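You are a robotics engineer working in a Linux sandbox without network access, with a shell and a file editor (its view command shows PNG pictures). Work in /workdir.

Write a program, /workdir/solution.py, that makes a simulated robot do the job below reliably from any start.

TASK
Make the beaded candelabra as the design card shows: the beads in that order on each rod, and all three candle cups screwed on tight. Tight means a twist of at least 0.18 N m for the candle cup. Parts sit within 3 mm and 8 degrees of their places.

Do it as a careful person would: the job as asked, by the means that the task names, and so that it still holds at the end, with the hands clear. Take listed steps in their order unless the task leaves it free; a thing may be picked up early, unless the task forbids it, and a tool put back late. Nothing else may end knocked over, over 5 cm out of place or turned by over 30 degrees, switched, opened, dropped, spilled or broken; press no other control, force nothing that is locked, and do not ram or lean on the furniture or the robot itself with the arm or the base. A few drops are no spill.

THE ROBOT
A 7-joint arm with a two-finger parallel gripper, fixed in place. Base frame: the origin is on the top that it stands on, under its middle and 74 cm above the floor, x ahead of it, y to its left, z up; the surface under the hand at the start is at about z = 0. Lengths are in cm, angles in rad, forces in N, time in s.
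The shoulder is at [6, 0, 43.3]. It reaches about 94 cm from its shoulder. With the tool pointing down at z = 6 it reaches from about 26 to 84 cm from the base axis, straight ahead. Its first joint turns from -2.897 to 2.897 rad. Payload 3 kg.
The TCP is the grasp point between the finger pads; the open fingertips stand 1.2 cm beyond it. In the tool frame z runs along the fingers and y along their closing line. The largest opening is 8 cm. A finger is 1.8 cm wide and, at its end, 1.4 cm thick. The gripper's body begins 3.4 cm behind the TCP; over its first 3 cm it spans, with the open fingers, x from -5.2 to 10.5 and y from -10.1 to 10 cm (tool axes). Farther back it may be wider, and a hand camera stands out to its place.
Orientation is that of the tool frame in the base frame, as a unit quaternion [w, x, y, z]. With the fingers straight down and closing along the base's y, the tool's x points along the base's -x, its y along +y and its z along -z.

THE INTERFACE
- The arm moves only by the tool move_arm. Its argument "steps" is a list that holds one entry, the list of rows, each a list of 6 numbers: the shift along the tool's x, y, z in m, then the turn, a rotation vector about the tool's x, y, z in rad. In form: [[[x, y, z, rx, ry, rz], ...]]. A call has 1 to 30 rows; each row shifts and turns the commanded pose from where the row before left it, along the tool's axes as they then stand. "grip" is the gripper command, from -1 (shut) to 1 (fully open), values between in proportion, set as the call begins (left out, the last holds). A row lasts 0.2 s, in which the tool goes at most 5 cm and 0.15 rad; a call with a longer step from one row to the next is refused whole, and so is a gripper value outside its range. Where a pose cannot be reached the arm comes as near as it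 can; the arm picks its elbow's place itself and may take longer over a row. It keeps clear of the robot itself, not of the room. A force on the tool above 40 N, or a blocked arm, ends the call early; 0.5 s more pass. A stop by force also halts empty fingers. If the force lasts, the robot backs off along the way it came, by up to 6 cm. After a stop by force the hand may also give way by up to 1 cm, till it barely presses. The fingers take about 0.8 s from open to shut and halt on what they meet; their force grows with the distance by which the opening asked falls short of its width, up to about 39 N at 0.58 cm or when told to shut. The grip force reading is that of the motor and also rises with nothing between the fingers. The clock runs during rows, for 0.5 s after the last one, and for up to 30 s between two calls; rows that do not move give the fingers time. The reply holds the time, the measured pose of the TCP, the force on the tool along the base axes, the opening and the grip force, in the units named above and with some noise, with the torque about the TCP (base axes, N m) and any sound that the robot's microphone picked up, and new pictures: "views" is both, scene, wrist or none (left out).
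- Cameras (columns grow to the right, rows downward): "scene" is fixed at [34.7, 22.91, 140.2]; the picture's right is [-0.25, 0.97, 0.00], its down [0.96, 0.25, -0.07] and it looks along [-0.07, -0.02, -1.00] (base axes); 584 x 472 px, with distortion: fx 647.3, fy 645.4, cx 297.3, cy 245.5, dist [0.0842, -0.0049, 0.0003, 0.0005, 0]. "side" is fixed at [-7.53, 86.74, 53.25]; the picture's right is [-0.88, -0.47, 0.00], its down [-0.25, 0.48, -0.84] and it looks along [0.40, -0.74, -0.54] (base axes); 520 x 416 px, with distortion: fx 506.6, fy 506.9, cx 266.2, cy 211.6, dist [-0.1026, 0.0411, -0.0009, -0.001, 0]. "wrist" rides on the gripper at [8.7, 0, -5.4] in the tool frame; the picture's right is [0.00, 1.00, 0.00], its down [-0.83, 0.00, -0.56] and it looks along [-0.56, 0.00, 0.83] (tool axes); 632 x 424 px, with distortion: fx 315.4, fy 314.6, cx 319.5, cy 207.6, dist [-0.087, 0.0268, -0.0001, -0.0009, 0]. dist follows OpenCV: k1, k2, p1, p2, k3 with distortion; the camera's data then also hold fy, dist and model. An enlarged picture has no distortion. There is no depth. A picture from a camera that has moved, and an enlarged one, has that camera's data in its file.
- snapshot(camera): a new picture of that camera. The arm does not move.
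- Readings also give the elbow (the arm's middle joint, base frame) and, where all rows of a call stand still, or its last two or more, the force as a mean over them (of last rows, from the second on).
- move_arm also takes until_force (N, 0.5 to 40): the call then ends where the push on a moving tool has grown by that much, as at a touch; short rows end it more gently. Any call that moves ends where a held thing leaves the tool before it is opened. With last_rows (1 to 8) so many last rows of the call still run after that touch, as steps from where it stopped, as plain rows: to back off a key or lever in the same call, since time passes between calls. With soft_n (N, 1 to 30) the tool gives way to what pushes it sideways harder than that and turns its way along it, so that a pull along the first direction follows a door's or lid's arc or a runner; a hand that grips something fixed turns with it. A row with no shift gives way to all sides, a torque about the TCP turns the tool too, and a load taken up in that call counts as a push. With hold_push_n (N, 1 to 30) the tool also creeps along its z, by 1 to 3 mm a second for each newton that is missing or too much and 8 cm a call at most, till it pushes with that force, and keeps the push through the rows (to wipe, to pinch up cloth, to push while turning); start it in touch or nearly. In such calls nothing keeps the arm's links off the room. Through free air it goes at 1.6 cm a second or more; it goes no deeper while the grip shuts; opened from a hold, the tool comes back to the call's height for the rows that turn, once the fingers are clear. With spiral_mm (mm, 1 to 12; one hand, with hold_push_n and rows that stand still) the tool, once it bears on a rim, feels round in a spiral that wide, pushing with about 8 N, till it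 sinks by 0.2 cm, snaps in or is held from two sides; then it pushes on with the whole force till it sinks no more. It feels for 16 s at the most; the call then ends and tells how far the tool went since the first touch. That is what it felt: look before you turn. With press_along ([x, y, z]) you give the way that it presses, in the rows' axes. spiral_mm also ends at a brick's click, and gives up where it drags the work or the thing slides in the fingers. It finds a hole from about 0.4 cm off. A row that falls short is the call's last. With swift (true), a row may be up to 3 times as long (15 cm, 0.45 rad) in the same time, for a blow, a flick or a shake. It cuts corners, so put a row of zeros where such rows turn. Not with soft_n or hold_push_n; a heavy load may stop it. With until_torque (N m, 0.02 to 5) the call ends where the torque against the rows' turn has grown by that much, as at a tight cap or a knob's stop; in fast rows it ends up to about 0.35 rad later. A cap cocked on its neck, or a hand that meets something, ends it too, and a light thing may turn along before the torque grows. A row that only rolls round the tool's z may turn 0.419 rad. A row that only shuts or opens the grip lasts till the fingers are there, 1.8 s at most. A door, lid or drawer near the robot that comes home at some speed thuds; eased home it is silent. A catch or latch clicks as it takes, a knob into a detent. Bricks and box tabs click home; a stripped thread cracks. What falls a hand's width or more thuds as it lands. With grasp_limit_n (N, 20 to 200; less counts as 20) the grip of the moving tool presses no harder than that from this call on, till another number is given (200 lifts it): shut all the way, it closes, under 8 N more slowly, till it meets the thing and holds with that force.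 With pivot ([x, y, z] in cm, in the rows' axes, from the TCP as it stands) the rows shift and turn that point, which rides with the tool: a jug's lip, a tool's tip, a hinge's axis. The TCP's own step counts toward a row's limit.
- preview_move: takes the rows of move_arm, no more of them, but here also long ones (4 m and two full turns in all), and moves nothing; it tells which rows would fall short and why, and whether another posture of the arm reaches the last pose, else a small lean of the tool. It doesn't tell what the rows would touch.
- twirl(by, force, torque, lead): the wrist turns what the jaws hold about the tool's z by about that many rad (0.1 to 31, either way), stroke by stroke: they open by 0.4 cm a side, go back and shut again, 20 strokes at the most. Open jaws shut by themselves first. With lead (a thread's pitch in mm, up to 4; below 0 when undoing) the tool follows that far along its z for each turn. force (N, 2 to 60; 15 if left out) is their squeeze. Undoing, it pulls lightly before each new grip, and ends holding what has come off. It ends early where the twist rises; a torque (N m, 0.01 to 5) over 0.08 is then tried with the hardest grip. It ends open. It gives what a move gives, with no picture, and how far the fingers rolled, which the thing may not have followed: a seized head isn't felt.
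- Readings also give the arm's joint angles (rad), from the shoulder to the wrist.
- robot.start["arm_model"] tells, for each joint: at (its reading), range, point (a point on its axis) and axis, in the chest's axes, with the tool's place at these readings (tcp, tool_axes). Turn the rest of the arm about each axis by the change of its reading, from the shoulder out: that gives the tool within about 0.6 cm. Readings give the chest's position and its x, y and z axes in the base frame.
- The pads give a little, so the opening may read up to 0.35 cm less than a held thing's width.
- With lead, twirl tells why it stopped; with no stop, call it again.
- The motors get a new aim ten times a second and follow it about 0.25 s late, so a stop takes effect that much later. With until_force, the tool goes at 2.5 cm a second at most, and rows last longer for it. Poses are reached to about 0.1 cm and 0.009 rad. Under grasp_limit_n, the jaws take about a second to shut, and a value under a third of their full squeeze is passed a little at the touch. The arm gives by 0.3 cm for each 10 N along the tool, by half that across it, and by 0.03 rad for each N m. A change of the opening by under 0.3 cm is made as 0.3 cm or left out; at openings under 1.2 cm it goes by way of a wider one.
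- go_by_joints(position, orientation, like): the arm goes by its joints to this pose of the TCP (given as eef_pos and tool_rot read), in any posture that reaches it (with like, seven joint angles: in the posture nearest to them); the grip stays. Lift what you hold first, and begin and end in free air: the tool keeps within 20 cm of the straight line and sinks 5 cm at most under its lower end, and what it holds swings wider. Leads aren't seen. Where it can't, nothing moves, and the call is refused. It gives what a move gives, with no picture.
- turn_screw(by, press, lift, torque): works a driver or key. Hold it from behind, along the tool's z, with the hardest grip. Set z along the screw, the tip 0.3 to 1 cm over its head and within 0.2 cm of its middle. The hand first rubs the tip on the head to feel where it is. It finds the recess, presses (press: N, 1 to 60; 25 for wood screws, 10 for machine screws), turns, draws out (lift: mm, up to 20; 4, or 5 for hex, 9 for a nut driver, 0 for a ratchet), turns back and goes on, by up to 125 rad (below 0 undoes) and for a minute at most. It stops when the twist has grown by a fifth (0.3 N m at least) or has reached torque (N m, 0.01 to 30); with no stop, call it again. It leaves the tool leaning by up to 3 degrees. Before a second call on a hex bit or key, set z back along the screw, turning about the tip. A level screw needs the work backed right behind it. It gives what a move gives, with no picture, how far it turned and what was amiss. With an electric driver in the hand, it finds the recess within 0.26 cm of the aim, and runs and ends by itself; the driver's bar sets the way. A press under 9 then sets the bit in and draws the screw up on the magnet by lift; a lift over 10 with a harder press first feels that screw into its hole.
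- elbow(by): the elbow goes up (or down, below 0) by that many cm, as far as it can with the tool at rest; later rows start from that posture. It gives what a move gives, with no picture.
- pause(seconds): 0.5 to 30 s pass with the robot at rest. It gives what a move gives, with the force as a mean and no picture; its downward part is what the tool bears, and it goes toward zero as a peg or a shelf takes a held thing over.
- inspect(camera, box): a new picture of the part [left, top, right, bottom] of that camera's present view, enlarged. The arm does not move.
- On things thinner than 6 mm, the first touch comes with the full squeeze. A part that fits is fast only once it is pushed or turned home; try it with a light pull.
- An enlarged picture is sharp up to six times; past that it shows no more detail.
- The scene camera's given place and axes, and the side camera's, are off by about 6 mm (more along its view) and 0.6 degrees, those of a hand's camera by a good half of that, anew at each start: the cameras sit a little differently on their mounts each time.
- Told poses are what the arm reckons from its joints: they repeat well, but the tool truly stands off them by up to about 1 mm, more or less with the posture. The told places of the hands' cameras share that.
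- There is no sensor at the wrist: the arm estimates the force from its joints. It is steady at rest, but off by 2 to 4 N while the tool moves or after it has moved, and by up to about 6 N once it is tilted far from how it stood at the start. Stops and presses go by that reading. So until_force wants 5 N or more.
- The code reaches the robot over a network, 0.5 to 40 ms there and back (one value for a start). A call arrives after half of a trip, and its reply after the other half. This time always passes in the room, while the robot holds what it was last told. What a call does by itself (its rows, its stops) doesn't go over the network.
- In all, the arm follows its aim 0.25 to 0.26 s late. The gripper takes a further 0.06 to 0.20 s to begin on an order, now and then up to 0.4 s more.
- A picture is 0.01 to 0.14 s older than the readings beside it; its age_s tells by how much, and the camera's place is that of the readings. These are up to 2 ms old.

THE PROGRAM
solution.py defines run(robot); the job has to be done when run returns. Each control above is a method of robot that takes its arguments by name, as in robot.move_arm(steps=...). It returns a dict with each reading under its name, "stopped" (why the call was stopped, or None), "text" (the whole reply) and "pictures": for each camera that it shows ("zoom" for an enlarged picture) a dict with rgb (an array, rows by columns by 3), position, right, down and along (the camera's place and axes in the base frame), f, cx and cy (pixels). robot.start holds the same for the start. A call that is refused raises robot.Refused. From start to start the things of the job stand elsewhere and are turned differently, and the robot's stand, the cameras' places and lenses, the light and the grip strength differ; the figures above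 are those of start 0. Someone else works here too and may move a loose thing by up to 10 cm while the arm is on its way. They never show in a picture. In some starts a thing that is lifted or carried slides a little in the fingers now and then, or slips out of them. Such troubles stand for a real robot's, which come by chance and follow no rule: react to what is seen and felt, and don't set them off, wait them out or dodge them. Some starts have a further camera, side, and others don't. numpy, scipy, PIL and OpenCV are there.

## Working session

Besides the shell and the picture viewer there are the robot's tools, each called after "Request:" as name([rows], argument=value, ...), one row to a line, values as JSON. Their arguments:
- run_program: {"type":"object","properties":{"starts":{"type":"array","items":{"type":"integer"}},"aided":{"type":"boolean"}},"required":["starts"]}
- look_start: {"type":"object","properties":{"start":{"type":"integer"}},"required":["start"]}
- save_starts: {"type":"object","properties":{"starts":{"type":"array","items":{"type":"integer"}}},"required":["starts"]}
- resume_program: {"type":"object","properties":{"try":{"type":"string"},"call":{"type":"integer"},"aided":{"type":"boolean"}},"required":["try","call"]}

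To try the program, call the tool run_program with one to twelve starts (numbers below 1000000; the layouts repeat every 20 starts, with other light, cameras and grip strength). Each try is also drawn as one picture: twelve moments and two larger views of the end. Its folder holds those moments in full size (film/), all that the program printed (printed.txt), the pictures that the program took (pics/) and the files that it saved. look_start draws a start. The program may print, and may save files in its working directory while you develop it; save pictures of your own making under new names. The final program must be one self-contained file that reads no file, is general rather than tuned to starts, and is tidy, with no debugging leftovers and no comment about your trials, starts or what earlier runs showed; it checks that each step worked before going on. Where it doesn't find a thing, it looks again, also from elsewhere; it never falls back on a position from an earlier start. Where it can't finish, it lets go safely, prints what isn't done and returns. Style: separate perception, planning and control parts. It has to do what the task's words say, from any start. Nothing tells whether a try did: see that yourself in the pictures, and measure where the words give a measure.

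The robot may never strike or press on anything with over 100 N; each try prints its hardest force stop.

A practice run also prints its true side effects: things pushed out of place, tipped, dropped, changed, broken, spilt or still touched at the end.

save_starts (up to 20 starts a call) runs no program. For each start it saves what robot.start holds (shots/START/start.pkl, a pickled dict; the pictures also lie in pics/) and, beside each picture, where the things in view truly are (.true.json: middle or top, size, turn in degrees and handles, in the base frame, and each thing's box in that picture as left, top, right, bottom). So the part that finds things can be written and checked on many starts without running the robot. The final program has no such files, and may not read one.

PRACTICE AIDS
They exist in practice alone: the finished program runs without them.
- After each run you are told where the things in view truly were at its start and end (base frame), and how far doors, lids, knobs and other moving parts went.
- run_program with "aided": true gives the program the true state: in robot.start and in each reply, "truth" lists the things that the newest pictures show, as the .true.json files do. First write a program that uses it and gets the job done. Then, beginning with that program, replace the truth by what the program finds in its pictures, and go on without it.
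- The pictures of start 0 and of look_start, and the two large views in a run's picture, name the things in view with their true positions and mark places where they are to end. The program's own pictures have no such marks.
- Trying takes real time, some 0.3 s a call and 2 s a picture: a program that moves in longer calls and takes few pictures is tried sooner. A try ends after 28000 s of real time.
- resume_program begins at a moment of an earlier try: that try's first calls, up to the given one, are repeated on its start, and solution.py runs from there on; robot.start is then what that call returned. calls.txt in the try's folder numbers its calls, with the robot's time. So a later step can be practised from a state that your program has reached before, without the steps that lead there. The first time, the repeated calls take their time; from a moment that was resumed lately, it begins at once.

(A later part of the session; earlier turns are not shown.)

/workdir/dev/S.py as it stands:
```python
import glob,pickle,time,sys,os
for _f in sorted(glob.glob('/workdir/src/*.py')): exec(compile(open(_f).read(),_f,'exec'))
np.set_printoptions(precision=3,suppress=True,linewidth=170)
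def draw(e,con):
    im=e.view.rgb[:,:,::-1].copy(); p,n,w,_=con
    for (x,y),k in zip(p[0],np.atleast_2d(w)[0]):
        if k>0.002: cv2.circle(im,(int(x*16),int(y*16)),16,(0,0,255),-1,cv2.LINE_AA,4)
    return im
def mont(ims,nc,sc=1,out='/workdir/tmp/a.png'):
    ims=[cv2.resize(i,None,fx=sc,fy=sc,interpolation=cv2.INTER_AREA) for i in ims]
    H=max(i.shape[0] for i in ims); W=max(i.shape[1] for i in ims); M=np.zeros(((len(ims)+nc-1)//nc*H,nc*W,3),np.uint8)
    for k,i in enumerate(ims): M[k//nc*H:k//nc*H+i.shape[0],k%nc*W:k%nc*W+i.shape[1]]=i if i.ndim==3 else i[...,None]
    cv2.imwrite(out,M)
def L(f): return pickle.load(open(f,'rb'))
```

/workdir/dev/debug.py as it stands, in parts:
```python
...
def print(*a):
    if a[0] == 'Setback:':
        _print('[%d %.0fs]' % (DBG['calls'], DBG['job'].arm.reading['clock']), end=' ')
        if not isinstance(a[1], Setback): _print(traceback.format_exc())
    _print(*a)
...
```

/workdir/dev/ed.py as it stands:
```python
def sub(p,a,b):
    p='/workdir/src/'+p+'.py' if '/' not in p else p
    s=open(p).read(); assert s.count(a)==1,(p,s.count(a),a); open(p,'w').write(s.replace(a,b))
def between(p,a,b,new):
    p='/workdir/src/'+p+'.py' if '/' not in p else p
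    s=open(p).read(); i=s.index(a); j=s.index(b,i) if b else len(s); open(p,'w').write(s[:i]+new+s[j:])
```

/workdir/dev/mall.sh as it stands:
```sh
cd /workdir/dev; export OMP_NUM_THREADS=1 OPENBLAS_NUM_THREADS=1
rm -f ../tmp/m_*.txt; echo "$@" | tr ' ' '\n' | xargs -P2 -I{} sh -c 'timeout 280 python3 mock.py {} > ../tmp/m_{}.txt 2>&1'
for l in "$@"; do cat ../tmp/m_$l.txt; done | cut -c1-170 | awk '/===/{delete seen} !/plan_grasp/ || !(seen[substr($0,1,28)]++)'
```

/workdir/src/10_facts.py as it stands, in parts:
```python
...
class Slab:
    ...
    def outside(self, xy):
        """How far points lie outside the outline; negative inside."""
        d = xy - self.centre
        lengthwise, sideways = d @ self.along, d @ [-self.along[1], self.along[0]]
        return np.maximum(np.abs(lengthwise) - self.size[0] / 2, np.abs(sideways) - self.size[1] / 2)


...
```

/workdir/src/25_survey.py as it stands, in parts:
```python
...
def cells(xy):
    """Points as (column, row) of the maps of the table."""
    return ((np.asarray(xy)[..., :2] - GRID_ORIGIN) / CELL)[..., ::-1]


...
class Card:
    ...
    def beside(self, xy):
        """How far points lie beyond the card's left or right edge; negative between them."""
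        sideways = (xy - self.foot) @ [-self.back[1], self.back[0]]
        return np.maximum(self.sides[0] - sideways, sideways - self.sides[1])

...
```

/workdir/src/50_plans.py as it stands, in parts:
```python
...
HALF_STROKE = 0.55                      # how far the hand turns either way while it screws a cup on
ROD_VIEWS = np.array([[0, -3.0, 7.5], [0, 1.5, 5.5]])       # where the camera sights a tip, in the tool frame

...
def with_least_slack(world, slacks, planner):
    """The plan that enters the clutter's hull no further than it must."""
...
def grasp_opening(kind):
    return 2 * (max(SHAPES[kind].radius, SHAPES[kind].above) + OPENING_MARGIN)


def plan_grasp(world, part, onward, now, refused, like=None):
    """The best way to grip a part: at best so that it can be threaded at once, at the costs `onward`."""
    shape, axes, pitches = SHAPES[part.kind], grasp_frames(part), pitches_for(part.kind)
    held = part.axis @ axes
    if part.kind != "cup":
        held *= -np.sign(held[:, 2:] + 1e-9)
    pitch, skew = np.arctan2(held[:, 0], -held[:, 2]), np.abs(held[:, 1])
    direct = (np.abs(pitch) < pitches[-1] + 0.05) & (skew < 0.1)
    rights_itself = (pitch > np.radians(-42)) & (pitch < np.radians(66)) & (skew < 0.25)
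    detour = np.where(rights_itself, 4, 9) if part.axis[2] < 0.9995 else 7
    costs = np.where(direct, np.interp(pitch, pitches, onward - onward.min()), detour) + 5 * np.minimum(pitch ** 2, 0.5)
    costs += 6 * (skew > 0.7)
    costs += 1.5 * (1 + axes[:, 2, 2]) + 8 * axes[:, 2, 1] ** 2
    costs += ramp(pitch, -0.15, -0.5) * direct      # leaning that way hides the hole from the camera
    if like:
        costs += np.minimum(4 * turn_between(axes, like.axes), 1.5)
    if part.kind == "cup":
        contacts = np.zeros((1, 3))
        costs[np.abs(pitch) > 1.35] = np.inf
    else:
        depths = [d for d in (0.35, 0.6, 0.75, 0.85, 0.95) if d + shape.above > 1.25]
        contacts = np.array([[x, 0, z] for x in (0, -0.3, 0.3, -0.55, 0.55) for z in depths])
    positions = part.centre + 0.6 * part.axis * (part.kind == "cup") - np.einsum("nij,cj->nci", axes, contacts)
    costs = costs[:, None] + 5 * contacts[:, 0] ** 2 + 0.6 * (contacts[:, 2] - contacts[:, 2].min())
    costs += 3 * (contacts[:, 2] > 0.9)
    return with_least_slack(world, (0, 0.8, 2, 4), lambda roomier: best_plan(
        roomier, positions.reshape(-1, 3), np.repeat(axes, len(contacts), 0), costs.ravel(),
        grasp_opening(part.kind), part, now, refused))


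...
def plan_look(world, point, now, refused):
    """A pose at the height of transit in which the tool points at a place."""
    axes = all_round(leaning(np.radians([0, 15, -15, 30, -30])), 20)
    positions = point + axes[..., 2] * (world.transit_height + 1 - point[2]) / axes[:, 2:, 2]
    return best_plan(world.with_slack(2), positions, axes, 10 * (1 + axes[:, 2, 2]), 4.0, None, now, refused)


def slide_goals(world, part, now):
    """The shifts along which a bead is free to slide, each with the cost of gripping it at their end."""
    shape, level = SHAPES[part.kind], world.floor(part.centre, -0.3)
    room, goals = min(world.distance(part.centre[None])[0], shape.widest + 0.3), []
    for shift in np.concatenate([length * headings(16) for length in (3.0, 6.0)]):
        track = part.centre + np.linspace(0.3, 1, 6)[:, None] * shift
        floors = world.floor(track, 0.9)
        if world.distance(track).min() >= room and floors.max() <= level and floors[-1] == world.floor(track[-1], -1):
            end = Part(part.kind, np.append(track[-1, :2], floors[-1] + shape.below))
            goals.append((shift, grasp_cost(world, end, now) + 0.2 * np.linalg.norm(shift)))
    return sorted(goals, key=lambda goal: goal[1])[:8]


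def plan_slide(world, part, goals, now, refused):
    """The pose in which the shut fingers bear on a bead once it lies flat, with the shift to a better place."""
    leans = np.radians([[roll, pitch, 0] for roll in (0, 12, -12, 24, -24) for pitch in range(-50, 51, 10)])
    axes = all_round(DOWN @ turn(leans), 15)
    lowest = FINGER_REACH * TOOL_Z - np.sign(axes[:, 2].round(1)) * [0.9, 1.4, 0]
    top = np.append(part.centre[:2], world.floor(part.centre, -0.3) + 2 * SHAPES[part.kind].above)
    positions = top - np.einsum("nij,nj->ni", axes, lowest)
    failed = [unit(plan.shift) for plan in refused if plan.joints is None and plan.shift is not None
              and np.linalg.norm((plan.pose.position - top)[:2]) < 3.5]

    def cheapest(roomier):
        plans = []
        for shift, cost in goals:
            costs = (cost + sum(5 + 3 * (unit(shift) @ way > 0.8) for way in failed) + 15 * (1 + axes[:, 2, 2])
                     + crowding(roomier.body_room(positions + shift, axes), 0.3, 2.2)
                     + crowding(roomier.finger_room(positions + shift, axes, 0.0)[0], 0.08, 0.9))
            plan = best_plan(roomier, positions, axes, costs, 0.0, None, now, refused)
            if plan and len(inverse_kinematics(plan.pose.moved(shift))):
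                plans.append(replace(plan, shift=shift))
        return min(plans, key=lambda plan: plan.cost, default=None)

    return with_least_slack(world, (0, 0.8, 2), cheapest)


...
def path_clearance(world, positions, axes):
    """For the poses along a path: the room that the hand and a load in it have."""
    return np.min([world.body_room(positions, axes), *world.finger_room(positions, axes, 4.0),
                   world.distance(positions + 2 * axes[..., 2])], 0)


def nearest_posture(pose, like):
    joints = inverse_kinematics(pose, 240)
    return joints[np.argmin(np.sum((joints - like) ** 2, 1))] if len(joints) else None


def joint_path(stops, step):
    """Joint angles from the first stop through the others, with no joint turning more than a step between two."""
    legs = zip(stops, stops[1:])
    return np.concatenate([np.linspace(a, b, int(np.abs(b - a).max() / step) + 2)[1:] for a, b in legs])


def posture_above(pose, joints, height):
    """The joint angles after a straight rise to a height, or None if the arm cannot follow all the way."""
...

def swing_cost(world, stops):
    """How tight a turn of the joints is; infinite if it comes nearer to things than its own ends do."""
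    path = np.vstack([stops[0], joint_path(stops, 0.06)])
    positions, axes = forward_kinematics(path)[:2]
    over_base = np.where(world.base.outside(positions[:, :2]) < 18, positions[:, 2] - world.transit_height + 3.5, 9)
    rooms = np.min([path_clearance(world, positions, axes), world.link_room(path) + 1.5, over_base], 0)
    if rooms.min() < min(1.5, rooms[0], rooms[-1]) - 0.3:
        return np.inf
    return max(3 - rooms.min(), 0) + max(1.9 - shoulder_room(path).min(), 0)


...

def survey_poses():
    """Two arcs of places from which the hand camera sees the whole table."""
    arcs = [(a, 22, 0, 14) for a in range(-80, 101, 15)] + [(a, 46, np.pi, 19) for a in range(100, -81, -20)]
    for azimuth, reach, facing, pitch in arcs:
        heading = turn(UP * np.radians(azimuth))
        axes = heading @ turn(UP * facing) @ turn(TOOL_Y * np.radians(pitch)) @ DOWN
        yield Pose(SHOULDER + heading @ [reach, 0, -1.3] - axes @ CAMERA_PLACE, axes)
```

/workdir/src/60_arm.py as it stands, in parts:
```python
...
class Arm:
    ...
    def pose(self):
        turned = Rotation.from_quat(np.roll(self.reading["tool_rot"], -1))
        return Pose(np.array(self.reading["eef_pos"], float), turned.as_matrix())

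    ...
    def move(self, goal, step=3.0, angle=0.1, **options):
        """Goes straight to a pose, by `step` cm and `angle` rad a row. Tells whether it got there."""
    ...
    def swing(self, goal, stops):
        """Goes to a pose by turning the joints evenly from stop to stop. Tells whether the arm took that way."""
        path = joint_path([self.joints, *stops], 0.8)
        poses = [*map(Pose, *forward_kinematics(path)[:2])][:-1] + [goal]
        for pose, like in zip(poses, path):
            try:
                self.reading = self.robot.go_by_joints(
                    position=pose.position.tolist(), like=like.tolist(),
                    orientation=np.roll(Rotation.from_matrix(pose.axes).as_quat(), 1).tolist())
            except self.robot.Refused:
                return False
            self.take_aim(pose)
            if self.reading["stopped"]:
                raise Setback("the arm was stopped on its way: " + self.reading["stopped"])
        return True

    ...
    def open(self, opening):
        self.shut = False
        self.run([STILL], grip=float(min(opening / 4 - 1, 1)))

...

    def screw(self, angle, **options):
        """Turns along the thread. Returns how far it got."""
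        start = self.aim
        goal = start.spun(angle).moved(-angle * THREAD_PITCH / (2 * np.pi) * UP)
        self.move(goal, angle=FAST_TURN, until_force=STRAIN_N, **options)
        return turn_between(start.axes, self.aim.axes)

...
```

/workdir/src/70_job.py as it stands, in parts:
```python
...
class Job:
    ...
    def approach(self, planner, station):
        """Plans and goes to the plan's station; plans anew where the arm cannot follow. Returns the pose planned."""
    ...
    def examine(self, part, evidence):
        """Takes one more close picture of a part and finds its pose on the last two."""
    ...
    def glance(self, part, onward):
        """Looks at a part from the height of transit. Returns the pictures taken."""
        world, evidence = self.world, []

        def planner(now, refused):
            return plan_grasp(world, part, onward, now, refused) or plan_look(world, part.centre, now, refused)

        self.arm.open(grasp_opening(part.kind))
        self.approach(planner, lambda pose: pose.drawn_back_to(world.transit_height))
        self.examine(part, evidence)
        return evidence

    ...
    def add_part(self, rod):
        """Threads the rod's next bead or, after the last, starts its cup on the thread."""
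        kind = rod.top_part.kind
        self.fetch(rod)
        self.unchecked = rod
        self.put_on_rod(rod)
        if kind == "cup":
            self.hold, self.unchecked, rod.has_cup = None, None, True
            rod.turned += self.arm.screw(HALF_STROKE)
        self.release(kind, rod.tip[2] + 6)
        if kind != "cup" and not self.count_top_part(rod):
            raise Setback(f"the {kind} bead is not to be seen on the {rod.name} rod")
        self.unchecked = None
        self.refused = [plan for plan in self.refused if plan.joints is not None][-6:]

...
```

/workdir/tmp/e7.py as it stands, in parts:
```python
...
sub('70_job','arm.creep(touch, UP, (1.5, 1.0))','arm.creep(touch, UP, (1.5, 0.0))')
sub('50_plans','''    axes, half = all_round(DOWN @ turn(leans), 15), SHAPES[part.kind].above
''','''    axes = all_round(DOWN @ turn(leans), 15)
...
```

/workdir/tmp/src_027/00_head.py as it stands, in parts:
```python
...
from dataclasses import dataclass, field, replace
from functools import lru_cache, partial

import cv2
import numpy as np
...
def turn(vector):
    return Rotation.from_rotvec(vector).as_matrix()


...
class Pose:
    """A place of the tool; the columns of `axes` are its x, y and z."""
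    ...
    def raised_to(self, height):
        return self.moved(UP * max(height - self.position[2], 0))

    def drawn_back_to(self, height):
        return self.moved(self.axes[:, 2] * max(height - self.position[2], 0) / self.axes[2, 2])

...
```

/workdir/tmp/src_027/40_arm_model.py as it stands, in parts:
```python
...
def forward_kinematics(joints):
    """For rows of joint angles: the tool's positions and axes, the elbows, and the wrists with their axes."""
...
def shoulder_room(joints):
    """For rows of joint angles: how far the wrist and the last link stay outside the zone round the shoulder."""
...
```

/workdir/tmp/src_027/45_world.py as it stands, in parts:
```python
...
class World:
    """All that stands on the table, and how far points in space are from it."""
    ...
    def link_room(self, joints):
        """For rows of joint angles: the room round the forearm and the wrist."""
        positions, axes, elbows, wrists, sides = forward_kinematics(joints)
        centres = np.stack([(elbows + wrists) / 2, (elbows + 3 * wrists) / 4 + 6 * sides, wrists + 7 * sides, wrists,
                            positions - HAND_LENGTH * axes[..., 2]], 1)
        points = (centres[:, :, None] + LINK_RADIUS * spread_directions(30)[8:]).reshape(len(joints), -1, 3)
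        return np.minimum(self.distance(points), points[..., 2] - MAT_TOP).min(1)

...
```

```bash
cd /workdir; cat runs/030_start31/printed.txt | cut -c1-250; cat tmp/ma.txt | cut -c1-150 | head -150
```

```text
clock: 928.2
eef_pos: [36.38, 4.62, 12.7]
tool_rot: [-0.062, 0.755, 0.649, 0.069]
ft_force: [0.3, 2.7, -12.3]
moment: [-0.23, 0.06, 0.07]
finger_gap: 2.52
gripper_force: 21.1
joint angles: [-0.564, 0.337, 0.787, 2.883, 0.96, -0.073, 0.948]
elbow: [22.58, -3.6, 71.22]
joints allow a turn about the tool's z of: [1.396, -6.283]
chest position: [0.01, -0.01, 43.31]
chest axes: [[1.0, 0.0, 0.0001], [0.0, 1.0, -0.0002], [-0.0001, 0.0002, 1.0]]
stopped in row 4: the force on the tool changed by as much as was asked; the commanded pose now lies on the row's line, as far along as the tool got
clock: 930.6
eef_pos: [36.59, 4.44, 12.62]
tool_rot: [-0.057, 0.755, 0.65, 0.069]
ft_force: [0.8, 1.5, -0.8]
mean force: [0.82, 1.61, -1.97]
moment: [-0.11, 0.31, 0.07]
finger_gap: 3.74
gripper_force: 0.0
joint angles: [-0.555, 0.342, 0.775, 2.88, 0.956, -0.086, 0.948]
elbow: [22.82, -3.6, 71.1]
joints allow a turn about the tool's z of: [1.396, -6.283]
chest position: [0.01, -0.02, 43.31]
chest axes: [[1.0, 0.0, 0.0], [0.0, 1.0, 0.0], [0.0, 0.0, 1.0]]
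=== layout 0
   plan_grasp [32.2 -0.8  2. ] yaw 139 pitch -15 roll 5 cost 19.1 [-0.1 -0.1  0.   3.   0.2  0.6 -2.6] 0.5s
   plan_set_down [ 40.  -11.    2.8] yaw -105 pitch 0 roll 0 cost 9.4 [ 0.   0.  -0.3  2.9  0.   0.3  1.5] 7.2s
   put down, tilt 90
   plan_grasp [ 39.7 -10.9   2.8] yaw -15 pitch -25 roll -0 cost 10.1 [ 0.7  0.2 -0.8  2.7  2.6  0.1 -2.4] 0.1s
   put down, tilt 18
   transit NONE [31.4 14.6 37.1] [-1.8  1.3  2.2  2.9 -1.   1.3 -2.7] [46.2 49.8 19.1] [0.8 0.6 0.1 1.8 0.1 0.9 0.6] 0.1s
   TIGHT swing 0.4 [31.4 14.6 37.1] [35.7 27.5 32.2]
   TIGHT swing -0.2 [37.6 39.6 21.1] [40.2 53.3 19.1]
   TIGHT swing 0.2 [40.2 53.3 19.1] [41.7 49.1 19.1]
   plan_grasp [ 22.2 -21.8   1.5] yaw 10 pitch 25 roll 0 cost 19.5 [-0.3 -0.1 -0.5  2.9 -0.7  0.7 -0.4] 1.8s
   plan_grasp [ 21.7 -21.7   1.7] yaw 0 pitch 0 roll 0 cost 14.8 [-0.1  0.3 -1.   2.6 -2.5 -0.4  1.5] 1.8s
   slid gold [-2.772  1.148  0.   ] [ 19.478 -20.602   0.45 ]
0 left [] calls 1289 sim 1479 cpu 45 [26. 26. 26.] far 63 swings 199
=== layout 1
   plan_grasp [33.7 -2.7  1.5] yaw 90 pitch 0 roll -0 cost 13.0 [ 0.6  0.3 -0.9  2.6 -2.6 -0.4  0.8] 0.2s
   plan_set_down [ 40.  -23.    2.3] yaw -0 pitch 5 roll 0 cost 9.1 [-0.4  0.1 -0.1  2.6 -0.1  0.4 -0.5] 5.5s
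   put down, tilt 90
   plan_grasp [ 40.1 -23.    2.4] yaw 0 pitch 55 roll -0 cost 9.5 [-0.4  0.5 -0.   2.  -0.3  1.5 -0.2] 0.0s
   TIGHT swing 0.5 [ 41.1 -22.3  17.4] [ 40.1 -23.   19.1]
   TIGHT swing 0.5 [ 40.1 -23.   22.1] [ 35.2 -14.2  18.8]
   plan_grasp NONE
   plan_grasp [22.6 -9.2  1.9] yaw 164 pitch 0 roll -12 cost 8.5 [-0.8  0.1 -0.1  2.8 -2.6 -0.4 -1.1] 0.2s
   plan_grasp [22.5 -9.   1.8] yaw 168 pitch -0 roll -9 cost 10.0 [-0.5  0.1 -0.3  2.8 -2.7 -0.4 -1.1] 0.2s
   transit NONE [22.4 -9.3 19.1] [-1.   0.1  0.2  2.8 -2.8 -0.3 -0.9] [41.  26.2 16.4] [ 0.2  0.4  0.5  2.3 -0.5  1.2 -3.2] 0.1s
   transit NONE [22.4 -9.3 19.1] [-1.   0.1  0.2  2.8 -2.8 -0.3 -0.9] [33.5 27.7 16.4] [ 2.3  0.7 -1.1  2.9  0.5  0.   1.2] 0.1s
1 left [] calls 1213 sim 1361 cpu 27 [26. 26. 26.] far 57 swings 155
=== layout 2
   transit NONE [39.  -5.6 19.1] [-0.4 -0.   0.3  2.9  0.   0.2 -0.6] [  5.8 -24.3  19.1] [-2.5  0.3  1.   2.7  2.6 -0.5  0.8] 0.0s
   TIGHT swing -0.5 [  8.2 -26.4  17.7] [  7.5 -24.   19.1]
   TIGHT swing 0.3 [  7.5 -24.   19.1] [  6.1 -21.4  19.1]
   plan_grasp [  1.6 -42.4   1.8] yaw 135 pitch -25 roll 0 cost 13.9 [-2.2  0.3  0.6  2.4 -0.6  0.9 -3.5] 2.3s
   transit NONE [22.1 -1.7 19.1] [-0.5  0.1  0.6  2.8  2.8 -0.4  0. ] [  7.3 -48.1  19.1] [-2.2  0.3  0.6  2.4 -0.6  0.9 -3.5] 0.1s
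   transit NONE [22.1 -1.7 19.1] [-0.5  0.1  0.6  2.8  2.8 -0.4  0. ] [  7.3 -48.1  19.1] [-0.2  1.  -1.3  2.4  0.8  1.   1.8] 0.1s
   transit NONE [22.1 -1.7 19.1] [-0.5  0.1  0.6  2.8  2.8 -0.4  0. ] [  7.3 -48.1  19.1] [-1.6  0.3 -0.   2.4 -0.4  0.8 -3.6] 0.1s
   transit NONE [22.1 -1.7 19.1] [-0.5  0.1  0.6  2.8  2.8 -0.4  0. ] [  7.3 -48.1  19.1] [ 0.3 -0.9 -1.8  2.3 -1.2  1.4 -3.1] 0.1s
   transit NONE [22.1 -1.7 19.1] [-0.5  0.1  0.6  2.8  2.8 -0.4  0. ] [  7.3 -48.1  19.1] [-2.7  0.5  1.1  2.4 -0.9  1.1 -3.3] 0.1s
   plan_grasp [  1.3 -42.    2.2] yaw -40 pitch 55 roll 0 cost 17.7 [-0.6  0.7 -0.8  2.2 -0.2  1.2 -0.7] 2.5s
   TIGHT swing -0.6 [22.1 -1.7 19.1] [ 42.7 -12.2  12.4]
   TIGHT swing -8.7 [ 42.7 -12.2  12.4] [ 48.3 -24.    8.1]
   TIGHT swing -13.7 [ 48.3 -24.    8.1] [ 41.7 -42.1   9. ]
   TIGHT swing -16.1 [ 41.7 -42.1   9. ] [ 19.8 -57.5  19.1]
   TIGHT swing -15.2 [ 19.8 -57.5  19.1] [  9.5 -52.8  20.2]
   TIGHT swing -4.4 [  9.5 -52.8  20.2] [  1.3 -42.   19.1]
   put down, tilt 10
   transit NONE [  8.  -49.1  19.1] [-1.9  0.4  0.4  2.3 -0.3  0.7 -3.2] [24.8 -3.8 17.8] [-0.8  0.2  0.9  2.8  2.7 -0.4  0.2] 0.1s
   transit NONE [  8.  -49.1  19.1] [-1.9  0.4  0.4  2.3 -0.3  0.7 -3.2] [21.3 -4.6 17.8] [ 0.4  0.1 -0.8  2.8 -2.7 -0.4 -0. ] 0.1s
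   transit NONE [  8.  -49.1  19.1] [-1.9  0.4  0.4  2.3 -0.3  0.7 -3.2] [24.8 -3.8 17.8] [ 1.2  0.3 -1.3  2.8 -2.6 -0.4 -1.1] 0.1s
   transit NONE [  8.  -49.1  19.1] [-1.9  0.4  0.4  2.3 -0.3  0.7 -3.2] [21.3 -4.6 17.8] [ 0.   0.1 -0.3  2.8 -2.8 -0.4  0.2] 0.1s
   transit NONE [  8.  -49.1  19.1] [-1.9  0.4  0.4  2.3 -0.3  0.7 -3.2] [24.8 -3.8 17.8] [-0.8  0.2  0.9  2.8  2.7 -0.4  0.2] 0.1s
   transit NONE [  8.  -49.1  19.1] [-1.9  0.4  0.4  2.3 -0.3  0.7 -3.2] [21.3 -4.6 17.8] [-1.5  0.3  1.4  2.9  2.6 -0.4  1.3] 0.1s
   transit NONE [  8.  -49.1  19.1] [-1.9  0.4  0.4  2.3 -0.3  0.7 -3.2] [24.8 -3.8 17.8] [ 1.2  0.3 -1.3  2.8 -2.6 -0.4 -1.1] 0.1s
   transit NONE [  8.  -49.1  19.1] [-1.9  0.4  0.4  2.3 -0.3  0.7 -3.2] [21.3 -4.6 17.8] [ 0.   0.1 -0.3  2.8 -2.8 -0.4  0.2] 0.1s
Setback: there is no way to reach the second outer rod
   put down, tilt 2
fetch second outer teal [ 6.6 11.8  7.4  9.4 25.  25.   7.4  6.8  5.8] 0.2s
   transit NONE [24.5  2.  20.1] [-0.   0.2  0.5  2.8  2.7 -0.5 -0.1] [  3.4 -47.8  19.1] [-1.8  0.3  0.2  2.4  0.5  0.4  1.4] 0.0s
   transit NONE [24.5  2.  20.1] [-0.   0.2  0.5  2.8  2.7 -0.5 -0.1] [  8.  -53.8  19.1] [-0.8  0.5 -0.7  2.2  0.5  0.9 -0.3] 0.1s
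   transit NONE [24.5  2.  20.1] [-0.   0.2  0.5  2.8  2.7 -0.5 -0.1] [ 12.7 -48.2  19.1] [-1.4  0.3 -0.1  2.4 -0.5  0.5 -1.2] 0.1s
   transit NONE [24.5  2.  20.1] [-0.   0.2  0.5  2.8  2.7 -0.5 -0.1] [ 11.4 -52.4  19.1] [-2.4  0.6  0.9  2.2 -0.8  0.9 -0.1] 0.1s
   transit NONE [22.6 -1.6 19.1] [ 1.7 -0.4 -1.9  2.8  2.7 -0.5 -2. ] [ 11.5 -22.1  19.1] [-2.3  0.4  1.1  2.7  2.7 -0.5  0.8] 0.0s
   TIGHT swing -0.2 [ 26.6 -33.9  23.2] [ 11.5 -29.2  19.1]
   plan_grasp NONE
   plan_slide [ -1.1 -24.    2.5] yaw -137 pitch -20 roll -12 cost 25.1 [-0.4  0.3 -0.7  2.9  2.1 -0.3 -0.9] 3.2s
   slid gold [-3.  0.  0.] [ -3.   -24.5    0.45]
   plan_grasp [ -2.9 -24.4   1.4] yaw -135 pitch -10 roll 0 cost 16.5 [-1.6  0.1 -0.   2.8  2.5 -0.2 -1.8] 1.6s
   plan_slide NONE
fetch second outer cup [25.  25.   5.3 25.  25.  25.  25. ] 0.1s
   plan_turning NONE
   plan_turning NONE
   plan_turning NONE
   transit NONE [25.5 -1.8 19.1] [ 0.7  0.2 -1.   2.8 -2.7 -0.4 -0.2] [ 17.1 -39.6  19.1] [-1.2  0.1 -0.1  2.6 -0.1  0.6 -0.2] 0.1s
   TIGHT swing 0.5 [ 20.3 -39.7  21.6] [ 11.8 -39.2  22.1]
   UNREACHABLE [30.72  -3.537 27.367]
2 left [] calls 1334 sim 1526 cpu 112 [26. 26. 26.] far 59 swings 208
=== layout 3
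   plan_grasp [ 22.  -35.9   1.5] yaw -100 pitch -20 roll 0 cost 13.8 [-0.1  0.2 -1.   2.9 -0.  -0.   0.7] 1.3s
   plan_grasp [ 22.  -35.5   1.9] yaw 92 pitch 45 roll 0 cost 21.6 [-0.9  0.1 -0.2  2.8 -2.5  0.5 -0.2] 0.5s
   plan_slide [ 22.1 -35.9   2.3] yaw -75 pitch -30 roll 0 cost 18.6 [ 0.4  0.6 -1.2  2.7  2.3  0.3 -1.6] 0.6s
   slid gold [-5.543  2.296  0.   ] [ 16.457 -33.454   0.45 ]
3 left [] calls 1206 sim 1370 cpu 23 [26. 26. 26.] far 51 swings 159
=== layout 4
   plan_grasp [ 22.3 -24.8   1.6] yaw -95 pitch -20 roll 0 cost 9.9 [ 0.5  0.3 -1.   2.8  2.2 -0.1 -1. ] 0.9s
   transit NONE [ 24.  -27.3  19.1] [ 0.7  0.5 -1.1  2.9  1.7  0.1 -0.4] [40.5 20.1 17. ] [ 0.5  0.2  0.1  2.4  0.1  1.  -3. ] 0.0s
   transit NONE [ 21.9 -12.   19.1] [-1.1  0.1  0.6  2.8  2.8 -0.4 -0.2] [35.4 25.7 17.3] [ 2.3  0.5 -1.3  2.8  0.4  0.2  1.3] 0.1s
   plan_grasp [34.2 -3.3  1.6] yaw -90 pitch 35 roll 0 cost 8.2 [-0.8 -0.1  0.6  2.9  0.9  0.7  0.4] 0.5s
   plan_grasp [21.1 55.1  2. ] yaw 44 pitch -25 roll 0 cost 12.5 [ 1.9  0.5 -0.6  2.4 -0.  -0.   0.7] 0.7s
   put down, tilt 53
4 left [] calls 1244 sim 1412 cpu 26 [26. 26. 26.] far 57 swings 176
=== layout 5
5 left [] calls 1184 sim 1330 cpu 15 [26. 26. 26.] far 58 swings 154
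=== layout 6
   plan_grasp [ 30.6 -26.9   2. ] yaw -100 pitch -25 roll 0 cost 8.9 [ 0.1  0.4 -0.6  2.5  2.3 -0.3 -0.9] 2.3s
   plan_grasp [ 30.5 -26.9   2.5] yaw 84 pitch 50 roll 0 cost 23.0 [ 0.2  0.1 -0.8  2.8 -1.8  0.7 -0.3] 1.0s
   put down, tilt 86
   plan_grasp [ 44.3 -30.7   2.2] yaw 55 pitch 50 roll 5 cost 8.7 [-0.4  0.4 -0.1  2.2 -1.   1.  -0.7] 0.1s
6 left [] calls 1214 sim 1366 cpu 20 [26. 26. 26.] far 60 swings 161
=== layout 7
   plan_grasp [ 28.1 -26.7   1.9] yaw 80 pitch 45 roll 0 cost 18.2 [ 0.5  0.1 -1.2  2.8 -1.8  0.6 -0.3] 2.6s
   plan_grasp [ 28.1 -26.4   1.9] yaw 85 pitch 45 roll 0 cost 19.2 [-0.1  0.  -0.6  2.9 -1.9  0.6 -0.3] 2.2s
   put down, tilt 89
   plan_grasp [ 44.3 -29.4   2.2] yaw -55 pitch 55 roll 0 cost 9.5 [-0.7  0.7  0.   1.7  0.2  1.7  0.2] 0.2s
   transit NONE [ 44.3 -29.4  19.1] [-0.7  0.7 -0.   1.7  0.2  1.7  0.1] [44.9 22.6 16.5] [-0.6  0.8  1.2  2.3 -1.2  1.5 -3.2] 0.2s
   plan_grasp [ 21.7 -17.8   1.5] yaw 10 pitch 30 roll 0 cost 10.1 [-0.3 -0.1 -0.4  3.  -0.6  0.8 -0.3] 0.4s
   slid gold [-2.772 -1.148 -0.   ] [ 18.978 -18.898   0.45 ]
7 left [] calls 1229 sim 1383 cpu 39 [26. 26. 26.] far 59 swings 164
=== layout 8
   TIGHT swing 0.8 [ 12.9 -38.9  34.1] [ 30.  -32.8  30.9]
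   plan_grasp [35.7 28.4  2. ] yaw 45 pitch -5 roll -0 cost 13.4 [ 0.8  0.1 -0.   2.7  0.   0.2 -0. ] 0.3s
   plan_grasp [35.8 28.4  2. ] yaw 45 pitch -5 roll 5 cost 13.8 [ 0.5  0.1  0.3  2.7  0.3  0.2 -0.3] 0.2s
   plan_grasp [35.8 28.4  1.9] yaw 45 pitch -5 roll 5 cost 13.4 [ 0.5  0.1  0.3  2.7  0.3  0.2 -0.3] 0.2s
   plan_set_down [ 52.  -13.    2.7] yaw 30 pitch 0 roll 0 cost 8.2 [-0.3  0.3 -0.   2.5  0.   0.4 -0.8] 8.3s
   put down, tilt 90
   plan_grasp [ 51.5 -13.3   2.7] yaw -150 pitch 55 roll 0 cost 8.5 [-0.4  0.3 -0.1  2.5  1.9  0.8  0.4] 0.0s
8 left [] calls 1206 sim 1349 cpu 29 [26. 26. 26.] far 75 swings 153
=== layout 9
   plan_grasp [32.7 56.2  2. ] yaw 115 pitch -25 roll 0 cost 8.2 [ 0.7  0.6  0.4  2.1  0.5  0.3 -1.4] 2.1s
   TIGHT swing -0.2 [36.  49.  19.1] [32.7 56.2 19.1]
   plan_grasp [ 26.  -25.9   1.5] yaw -95 pitch -20 roll 0 cost 12.9 [ 0.2  0.3 -0.7  2.7  2.2 -0.2 -1.1] 0.8s
   plan_slide [ 26.  -26.2   2.3] yaw -90 pitch -20 roll 0 cost 21.1 [ 0.3  0.3 -0.8  2.7  2.2 -0.1 -1.1] 1.1s
9 left [] calls 1162 sim 1285 cpu 31 [26. 26. 26.] far 62 swings 134
=== layout 10
   plan_grasp [ 29.2 -34.8   2.3] yaw -105 pitch -25 roll 0 cost 10.5 [ 0.3  0.4 -1.1  2.8  0.  -0.1  1.1] 0.4s
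   plan_slide [ 29.7 -35.4   3.5] yaw -116 pitch -19 roll 23 cost 9.4 [-1.4  0.2  0.3  2.5 -2.4  0.2 -2.9] 1.3s
10 left [] calls 1170 sim 1308 cpu 27 [26. 26. 26.] far 57 swings 139
=== layout 11
   plan_grasp [35.2 -3.4  1.6] yaw -90 pitch 40 roll 0 cost 17.1 [ 0.5  0.  -0.8  2.8  1.   0.9  0.3] 0.7s
11 left [] calls 1183 sim 1322 cpu 16 [26. 26. 26.] far 59 swings 152
=== layout 12
   plan_grasp [20.6 -6.9  2.2] yaw 165 pitch -10 roll 0 cost 8.8 [-1.3  0.2  1.1  2.8  2.7 -0.4  0.5] 0.5s
   transit NONE [27.3 20.  21.1] [ 2.8  0.5 -1.8  2.9  0.9  0.7 -0.2] [25.7 -1.  19.1] [-0.9  0.3  1.   2.8  2.6 -0.5  0.4] 0.0s
   transit NONE [27.3 20.  21.1] [ 2.8  0.5 -1.8  2.9  0.9  0.7 -0.2] [25.7 -2.5 19.1] [ 0.8  0.3 -1.1  2.8 -2.6 -0.5 -0.6] 0.0s
   transit NONE [27.3 20.  21.1] [ 2.8  0.5 -1.8  2.9  0.9  0.7 -0.2] [25.7 -2.5 19.1] [ 0.8  0.3 -1.1  2.8 -2.6 -0.5 -0.6] 0.0s
   transit NONE [27.3 20.  21.1] [ 2.8  0.5 -1.8  2.9  0.9  0.7 -0.2] [25.6 -0.6 19.1] [-0.7  0.2  0.9  2.8  2.7 -0.5  0.3] 0.0s
   plan_grasp [21.4 -1.8  2.7] yaw 165 pitch -15 roll 0 cost 8.5 [-1.2  0.4  1.2  2.8  2.5 -0.5  0.9] 2.8s
   transit NONE [27.3 20.  21.1] [ 2.8  0.5 -1.8  2.9  0.9  0.7 -0.2] [25.6 -2.9 19.1] [-1.2  0.4  1.2  2.8  2.5 -0.5  0.9] 0.0s
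   plan_grasp [21.4 -1.7  2.7] yaw -160 pitch -20 roll 0 cost 8.8 [-0.2  0.3  0.4  2.7  2.8 -0.5  0.1] 3.0s
   transit NONE [27.3 20.  21.1] [ 2.8  0.5 -1.8  2.9  0.9  0.7 -0.2] [27.1  0.4 19.1] [-0.2  0.3  0.4  2.7  2.8 -0.5  0.1] 0.0s
   transit NONE [27.3 20.  21.1] [ 2.8  0.5 -1.8  2.9  0.9  0.7 -0.2] [25.6 -2.9 19.1] [ 0.7  0.3 -1.   2.8 -2.7 -0.5 -0.5] 0.0s
   transit NONE [27.3 20.  21.1] [ 2.8  0.5 -1.8  2.9  0.9  0.7 -0.2] [27.2 -0.1 19.1] [-2.2 -0.4  2.1  2.7 -2.7 -0.5 -0.8] 0.0s
   plan_grasp [22.2 -1.9  2.5] yaw -10 pitch 35 roll 0 cost 10.1 [-1.2 -0.4  1.3  3.   0.6  1.  -0.4] 3.2s
   TIGHT swing 0.8 [26.1 -4.6 31.9] [22.2 -1.9 29.1]
   TIGHT swing 0.9 [41.1 53.7 20.7] [36.  55.4 19.1]
12 left [] calls 1190 sim 1339 cpu 47 [26. 26. 26.] far 64 swings 156
=== layout 13
   TIGHT swing 0.9 [34.9 32.8 20.2] [27.3 46.7 19.1]
   TIGHT swing 0.8 [ 53.  -20.5  33.1] [43.6 -4.9 25.7]
   plan_grasp NONE
   slid purple [ 1.148  2.772 -0.   ] [25.398 -0.228  0.55 ]
13 left [] calls 1214 sim 1382 cpu 48 [26. 26. 26.] far 65 swings 167
```

```bash
cd /workdir/dev && tail -n +151 ../tmp/ma.txt | cut -c1-150 | grep -E 'left|Setback|UNREACH|REFUSED|===' ; cat > t19.py <<'EOF'
from S import *
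w=L('../tmp/w2.pkl'); W=World(w['base'],w['mats'],w['card'],w['clutter'],w['parts'],w['rods'])
a=np.array([-0.5,0.1,0.6,2.8,2.8,-0.4,0.]); g=Pose(np.array([1.3,-42,19.1]),turn(UP*np.radians(-40))@turn(TOOL_Y*np.radians(55))@DOWN)
for sg in (1,-1):
    g=Pose(g.position,turn(UP*np.radians(-40))@turn(TOOL_Y*np.radians(55*sg))@DOWN)
    b=nearest_posture(g,np.array([-0.6,0.7,-0.8,2.2,-0.2,1.2,-0.7])); print(b)
    if b is None: continue
    path=np.vstack([a,joint_path([a,b],.3)]); P,A=forward_kinematics(path)[:2]
    print(np.column_stack([P,path_clearance(W,P,A),W.link_room(path)]), swing_cost(W,[a,b]))
EOF
python3 t19.py
```

```text
=== layout 14
14 left [] calls 1200 sim 1349 cpu 32 [26. 26. 26.] far 63 swings 152
=== layout 15
   UNREACHABLE [25.224 14.669 27.367]
15 left [] calls 1329 sim 1520 cpu 31 [26. 26. 26.] far 52 swings 206
=== layout 16
16 left [] calls 1287 sim 1477 cpu 35 [26. 26. 26.] far 59 swings 194
=== layout 17
Setback: the fingers do not get hold of the gold part
   UNREACHABLE [21.369 14.003 27.367]
17 left [] calls 1353 sim 1576 cpu 124 [26. 26. 26.] far 75 swings 232
=== layout 18
18 left [] calls 1188 sim 1334 cpu 25 [26. 26. 26.] far 70 swings 154
=== layout 19
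19 left [] calls 1195 sim 1345 cpu 27 [26. 26. 26.] far 52 swings 151
[-0.631  0.683 -0.804  2.177 -0.17   1.202 -0.678]
[[ 24.233  -2.331  19.818   4.      4.   ]
 [ 30.358  -7.691  17.753   1.595   4.   ]
 [ 35.424 -13.121  16.197   2.958   4.   ]
 [ 38.913 -18.379  14.979   3.861   4.   ]
 [ 40.406 -23.247  13.882  -0.215   4.   ]
 [ 39.583 -27.589  12.765  -2.496   3.85 ]
 [ 36.239 -31.377  11.7    -2.924   2.1  ]
 [ 30.328 -34.663  11.059  -1.517   0.7  ]
 [ 22.065 -37.518  11.519   0.25    0.25 ]
 [ 12.04  -39.972  13.937   1.049   1.998]
 [  1.3   -42.     19.1     1.949   4.   ]] inf
[-0.278 -1.108 -2.072  2.76  -0.433 -0.008 -1.42 ]
[[ 24.233  -2.331  19.818   4.      4.   ]
 [ 27.562 -12.06   22.302   4.      4.   ]
 [ 28.8   -21.257  26.264   4.      4.   ]
 [ 27.856 -29.453  30.824   4.      4.   ]
 [ 24.924 -36.332  35.073   4.      4.   ]
 [ 20.465 -41.719  38.194   4.      4.   ]
 [ 15.138 -45.55   39.579   4.      4.   ]
 [  9.718 -47.83   38.889   4.      4.   ]
 [  4.998 -48.594  36.094   4.      4.   ]
 [  1.696 -47.872  31.469   2.259   4.   ]
 [  0.36  -45.674  25.555  -1.249   2.793]
 [  1.3   -42.     19.1    -5.795   0.   ]] 8.79534912109375
```

```bash
cd /workdir/dev && cat > ../tmp/e8.py <<'EOF'
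import sys; sys.path.insert(0,'/workdir/dev')
from ed import *
between('50_plans','def swing_cost','def survey_poses','''def tightness(world, path):
    """How far a path of joint angles falls short of ample room; only near its ends may it be as tight as they are."""
    positions, axes = forward_kinematics(path)[:2]
    over_base = np.where(world.base.outside(positions[:, :2]) < 18, positions[:, 2] - world.transit_height + 3.5, 9)
    rooms = np.min([path_clearance(world, positions, axes), world.link_room(path) + 1.5, over_base], 0)
    ample = np.min([room + 0.25 * np.linalg.norm(positions - end, axis=1) for room, end in (
        (rooms[0], positions[0]), (max(rooms[-1], -SLACKS[-1]), positions[-1]))], 0, initial=3)
    return np.inf if np.any(rooms < np.minimum(ample, 1.5) - 0.3) else np.max(ample - rooms, initial=0)


def arch(first, last, bulge):
    """Joint angles from the first to the last, which leave the even way by a bulge in the middle."""
    share = np.linspace(0, 1, int(np.abs(last - first).max() / SWING_STEP) + 2 + bulge.any())[:, None]
    return np.clip(first + share * (last - first) + np.sin(np.pi * share) * bulge, JOINT_LOW, JOINT_HIGH)


def plan_transit(world, start, now, goal, joints):
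    """The poses above start and goal between which the joints can turn freely and the angles on the way, or None."""
    best, least = None, np.inf
    for rise in (0, 3, 6, 10, 14, 18):
        height = world.transit_height + rise
        first = now if start.position[2] > height - 0.5 else posture_above(start, now, height)
        last = posture_above(goal, joints, height)
        if first is None or last is None:
            continue
        for bulge in BULGES:
            cost = 0.05 * rise + 1.5 * np.linalg.norm(bulge)
            if cost > least:
                break
            stops = arch(first, last, bulge)
            path = np.vstack([first, joint_path(stops, 0.06)])
            cost += max(1.9 - shoulder_room(path).min(), 0)
            if cost < least and (cost := cost + tightness(world, path)) < least:
                best, least = (start.raised_to(height), goal.raised_to(height), stops[1:]), cost
    return best


''')
sub('50_plans','''ROD_VIEWS = ''','''SLACKS = (0, 0.8, 2, 4)                 # how far the hand may enter the clutter's hull, tried in turn
SWING_STEP = 0.8                        # the most that a joint turns in one call
BULGES = np.array(sorted(product([0], (0, -0.25, 0.25, -0.5, 0.5), [0], (0, -0.25, 0.25, -0.5, 0.6), [0],
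                                 (0, -0.4, 0.4), [0]), key=np.linalg.norm))     # detours of the joints
ROD_VIEWS = ''')
sub('50_plans','with_least_slack(world, (0, 0.8, 2, 4), lambda','with_least_slack(world, SLACKS, lambda')
sub('50_plans','with_least_slack(world, (0, 0.8, 2), cheapest)','with_least_slack(world, SLACKS[:-1], cheapest)')
sub('00_head','from functools import lru_cache, partial\n','from functools import lru_cache, partial\nfrom itertools import product\n')
sub('60_arm','joint_path([self.joints, *stops], 0.8)','joint_path([self.joints, *stops], SWING_STEP)')
sub('50_plans','''def slide_goals(''','''def plan_glance(world, part, onward, now, refused):
    """A pose that points at a part from the height of transit, if possible with the axes for gripping it."""
    plan = plan_grasp(world, part, onward, now, refused)
    if plan and plan.pose.axes[2, 2] < -0.8:
        station = plan.pose.drawn_back_to(world.transit_height)
        if path_clearance(world, station.position[None], station.axes[None])[0] > 1.5:
            return plan
    return plan_look(world, part.centre, now, refused)


def slide_goals(''')
between('70_job','        world, evidence = self.world, []','        self.examine(part, evidence)\n        return evidence','''        world, evidence = self.world, []
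        self.arm.open(grasp_opening(part.kind))
        self.approach(partial(plan_glance, world, part, onward), lambda pose: pose.drawn_back_to(world.transit_height))
''')
# slower first turn
sub('60_arm','def screw(self, angle, **options):','def screw(self, angle, rate=FAST_TURN, **options):')
sub('60_arm','self.move(goal, angle=FAST_TURN, until_force=STRAIN_N, **options)','self.move(goal, angle=rate, until_force=STRAIN_N, **options)')
sub('70_job','self.arm.screw(HALF_STROKE)','self.arm.screw(HALF_STROKE, FAST_TURN / 2)')
EOF
python3 ../tmp/e8.py && bash mall.sh 0 2 12 17 15 16 1 4 | cut -c1-150 | grep -vE 'plan_grasp \[|put down|plan_set_down'
```

```text
=== layout 0
   transit NONE [31.4 14.6 37.1] [-1.8  1.3  2.2  2.9 -1.   1.3 -2.7] [46.2 49.8 19.1] [0.8 0.6 0.1 1.8 0.1 0.9 0.6] 1.9s
   TIGHT swing 0.3 [31.4 14.6 37.1] [27.8 20.8 27.3]
   slid gold [-2.772  1.148  0.   ] [ 19.478 -20.602   0.45 ]
0 left [] calls 1288 sim 1486 cpu 45 [26. 26. 26.] far 65 swings 203
=== layout 2
   plan_threading NONE
   transit NONE [22.5 -1.5 19.1] [-0.6  0.1  0.7  2.8  2.8 -0.4  0.1] [ 11.5 -22.1  19.1] [-2.3  0.4  1.1  2.7  2.7 -0.5  0.8] 0.0s
   transit NONE [22.5 -1.5 19.1] [-0.6  0.1  0.7  2.8  2.8 -0.4  0.1] [ 11.5 -22.1  19.1] [-2.3  0.4  1.1  2.7  2.7 -0.5  0.8] 0.0s
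   plan_grasp NONE
   plan_slide [ -1.1 -24.    2.5] yaw -137 pitch -20 roll -12 cost 25.1 [-0.4  0.3 -0.7  2.9  2.1 -0.3 -0.9] 3.3s
   TIGHT swing 0.9 [  2.4 -22.4  18.4] [ -1.1 -24.   19.1]
   slid gold [-3.  0.  0.] [ -3.   -24.5    0.45]
   TIGHT swing -0.5 [ -4.1 -24.   19.1] [ -1.4 -21.3  17.2]
   plan_slide NONE
   TIGHT swing -0.9 [ -0.7 -22.2  19.1] [ -2.9 -24.4  19.1]
   TIGHT swing -0.8 [ -2.9 -24.4  19.1] [ 13.3 -24.9  20.2]
fetch second outer cup [25.  25.   5.2 25.  25.  25.  25. ] 0.1s
   plan_turning NONE
   plan_turning NONE
   plan_turning NONE
   UNREACHABLE [30.721 -3.537 27.367]
2 left [] calls 1235 sim 1398 cpu 95 [26. 26. 26.] far 59 swings 171
=== layout 12
   TIGHT swing -0.4 [32.4 17.7 31.7] [30.8 13.7 29.1]
12 left [] calls 1200 sim 1360 cpu 23 [26. 26. 26.] far 62 swings 167
=== layout 17
   TIGHT swing 0.2 [ 43.8 -10.1  36.2] [36.  -2.7 29.1]
   plan_grasp NONE
   plan_slide NONE
Setback: the fingers do not get hold of the gold part
   UNREACHABLE [21.369 14.003 27.367]
   plan_slide [ 68.3 -22.    2.6] yaw 116 pitch 40 roll 11 cost 19.9 [-0.3  0.6 -0.   1.9 -1.3  0.7 -1.3] 0.7s
   TIGHT swing -0.2 [ 63.7 -20.6  24.2] [ 69.3 -21.5  20.1]
   plan_slide [ 68.7 -22.1   2.6] yaw 116 pitch 40 roll 11 cost 19.5 [-0.1  0.6 -0.2  1.9 -1.1  0.6 -1.3] 1.2s
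   TIGHT swing -0.2 [ 69.3 -21.5  22.1] [ 63.7 -20.9  25.2]
   TIGHT swing 0.8 [ 63.7 -20.9  25.2] [ 69.7 -21.8  19.1]
   TIGHT swing 0.9 [ 69.7 -21.8  33.1] [ 58.7 -19.9  18.4]
   TIGHT swing -0.2 [ 58.7 -19.9  18.4] [ 69.6 -21.7  25.1]
   plan_slide [ 68.6 -22.2   2.6] yaw 116 pitch 40 roll 11 cost 19.7 [-0.1  0.6 -0.2  1.9 -1.1  0.6 -1.3] 1.2s
   transit NONE [ 69.6 -21.7  20.1] [-0.4  0.7  0.   1.7 -0.   0.8  0.7] [ 68.6 -22.2   6.6] [-0.1  0.6 -0.2  1.9 -1.1  0.6 -1.3] 1.4s
   plan_slide [ 68.6 -22.2   2.6] yaw 116 pitch 40 roll 11 cost 21.0 [ 0.6  0.9 -0.9  2.  -0.1  0.3 -2. ] 1.2s
   transit NONE [ 69.6 -21.7  20.1] [-0.4  0.7  0.   1.7 -0.   0.8  0.7] [ 68.6 -22.2   6.6] [ 0.6  0.9 -0.9  2.  -0.1  0.3 -2. ] 1.8s
   plan_slide [ 68.6 -22.2   2.6] yaw 116 pitch 40 roll 11 cost 22.1 [-1.1  1.   1.1  1.9 -1.9  1.3 -1.3] 1.1s
   TIGHT swing -0.2 [ 69.6 -21.7  29.1] [ 60.4 -17.9  24.2]
   TIGHT swing -0.3 [ 60.6 -16.6  22.4] [ 68.6 -22.2  29.1]
   slid gold [6. 0. 0.] [ 75.75 -22.     0.45]
   slid gold [-0.  3. -0.] [ 75.75 -19.     0.45]
   plan_slide [17.5 17.3  3.2] yaw 15 pitch 40 roll 0 cost 9.8 [ 0.5 -0.   0.3  2.9  0.4  1.   0.2] 1.3s
   slid gold [ 4.243 -4.243 -0.   ] [21.743 13.007  1.25 ]
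17 left [] calls 1339 sim 1551 cpu 121 [26. 26. 26.] far 73 swings 221
=== layout 15
   UNREACHABLE [25.224 14.669 27.367]
15 left [] calls 1331 sim 1527 cpu 32 [26. 26. 26.] far 52 swings 209
=== layout 16
   TIGHT swing 1.0 [33.4  4.6 33.1] [38.8 -0.4 34.3]
   plan_grasp NONE
   transit NONE [32.6 13.  21.1] [-1.6  0.4  1.8  2.9 -0.6  0.6 -2.2] [25.5 56.8 20.1] [ 0.8  0.6  0.5  2.  -0.4  0.7 -3. ] 1.6s
   transit NONE [32.6 13.  21.1] [-1.6  0.4  1.8  2.9 -0.6  0.6 -2.2] [25.5 56.8 20.1] [ 1.7  0.6 -0.5  2.   0.4  0.7 -1.5] 2.6s
   transit NONE [32.6 13.  21.1] [-1.6  0.4  1.8  2.9 -0.6  0.6 -2.2] [20.8 55.  20.1] [ 1.3  0.4  0.   2.2 -0.6  0.4 -1.7] 2.1s
   transit NONE [32.6 13.  21.1] [-1.6  0.4  1.8  2.9 -0.6  0.6 -2.2] [30.2 58.5 20.1] [ 0.9  0.7  0.2  1.7  0.1  1.  -2.4] 2.0s
   TIGHT swing 0.5 [20.  48.9 14.2] [25.2 56.2 19.1]
   TIGHT swing 0.9 [25.2 56.2 19.1] [21.6 47.4 19.1]
   plan_slide [ 33.3 -24.7   2.4] yaw 45 pitch 40 roll 0 cost 12.9 [-0.4  0.2 -0.2  2.6 -0.9  0.8 -0.5] 1.1s
   slid gold [ 5.543 -2.296  0.   ] [ 38.793 -27.046   0.45 ]
16 left [] calls 1290 sim 1491 cpu 59 [26. 26. 26.] far 59 swings 206
=== layout 1
   TIGHT swing 0.5 [ 41.1 -22.3  17.4] [ 40.1 -23.   19.1]
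   TIGHT swing 0.8 [ 40.1 -23.   22.1] [ 34.2 -15.2  19.5]
   plan_grasp NONE
   TIGHT swing 1.0 [37.8 13.2 20.4] [33.5  6.8 19.1]
1 left [] calls 1210 sim 1359 cpu 27 [26. 26. 26.] far 56 swings 158
=== layout 4
4 left [] calls 1238 sim 1408 cpu 27 [26. 26. 26.] far 57 swings 180
```

```bash
cd /workdir/dev && cat > t20.py <<'EOF'
from S import *
out=[]
for l in map(int,sys.argv[1:]):
    w=L(f'../tmp/w{l}.pkl'); o=w['ortho'].copy(); c=w['clutter']
    o[c>=27]=(0.55*o[c>=27]+[110,0,0]).astype(np.uint8)
    m=(c>0)&(c<27); o[m]=(0.6*o[m]+np.outer(np.minimum(c[m],15)/15,[0,0,100])).astype(np.uint8)
    cd=w['card']; e=np.abs((GRID-cd.foot)@cd.back)<.2; o[e&(cd.beside(GRID)<0)]=(0,255,0); print(l,cd)
    for p in w['parts']: cv2.circle(o,tuple(int(v) for v in cells(p.centre)),7,(255,255,255),1)
    out.append(o[::-1,::-1][:420])
cv2.imwrite('../tmp/a.png',np.vstack([np.hstack(out[i:i+2]) for i in range(0,len(out),2)])[...,::-1])
EOF
python3 t20.py 17 16 18 8
```

```text
17 Card(foot=array([55.205, 12.859]), back=array([0.753, 0.658]), slope=np.float64(1.7394544103775542), sides=(np.float64(-19.760131959239352), np.float64(21.48219518326111)), top=26)
16 Card(foot=array([49.34 , 14.456]), back=array([1.   , 0.016]), slope=np.float64(1.710782561663816), sides=(np.float64(-20.076878548957293), np.float64(21.32672699982642)), top=26)
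18 Card(foot=array([53.138, 13.523]), back=array([0.706, 0.708]), slope=np.float64(1.721168648955858), sides=(np.float64(-27.594443927472952), np.float64(13.451336289231515)), top=26)
8 Card(foot=array([46.963, 20.846]), back=array([0.686, 0.728]), slope=np.float64(1.7307923433436327), sides=(np.float64(-17.560484829927173), np.float64(23.910490325294354)), top=26)
```

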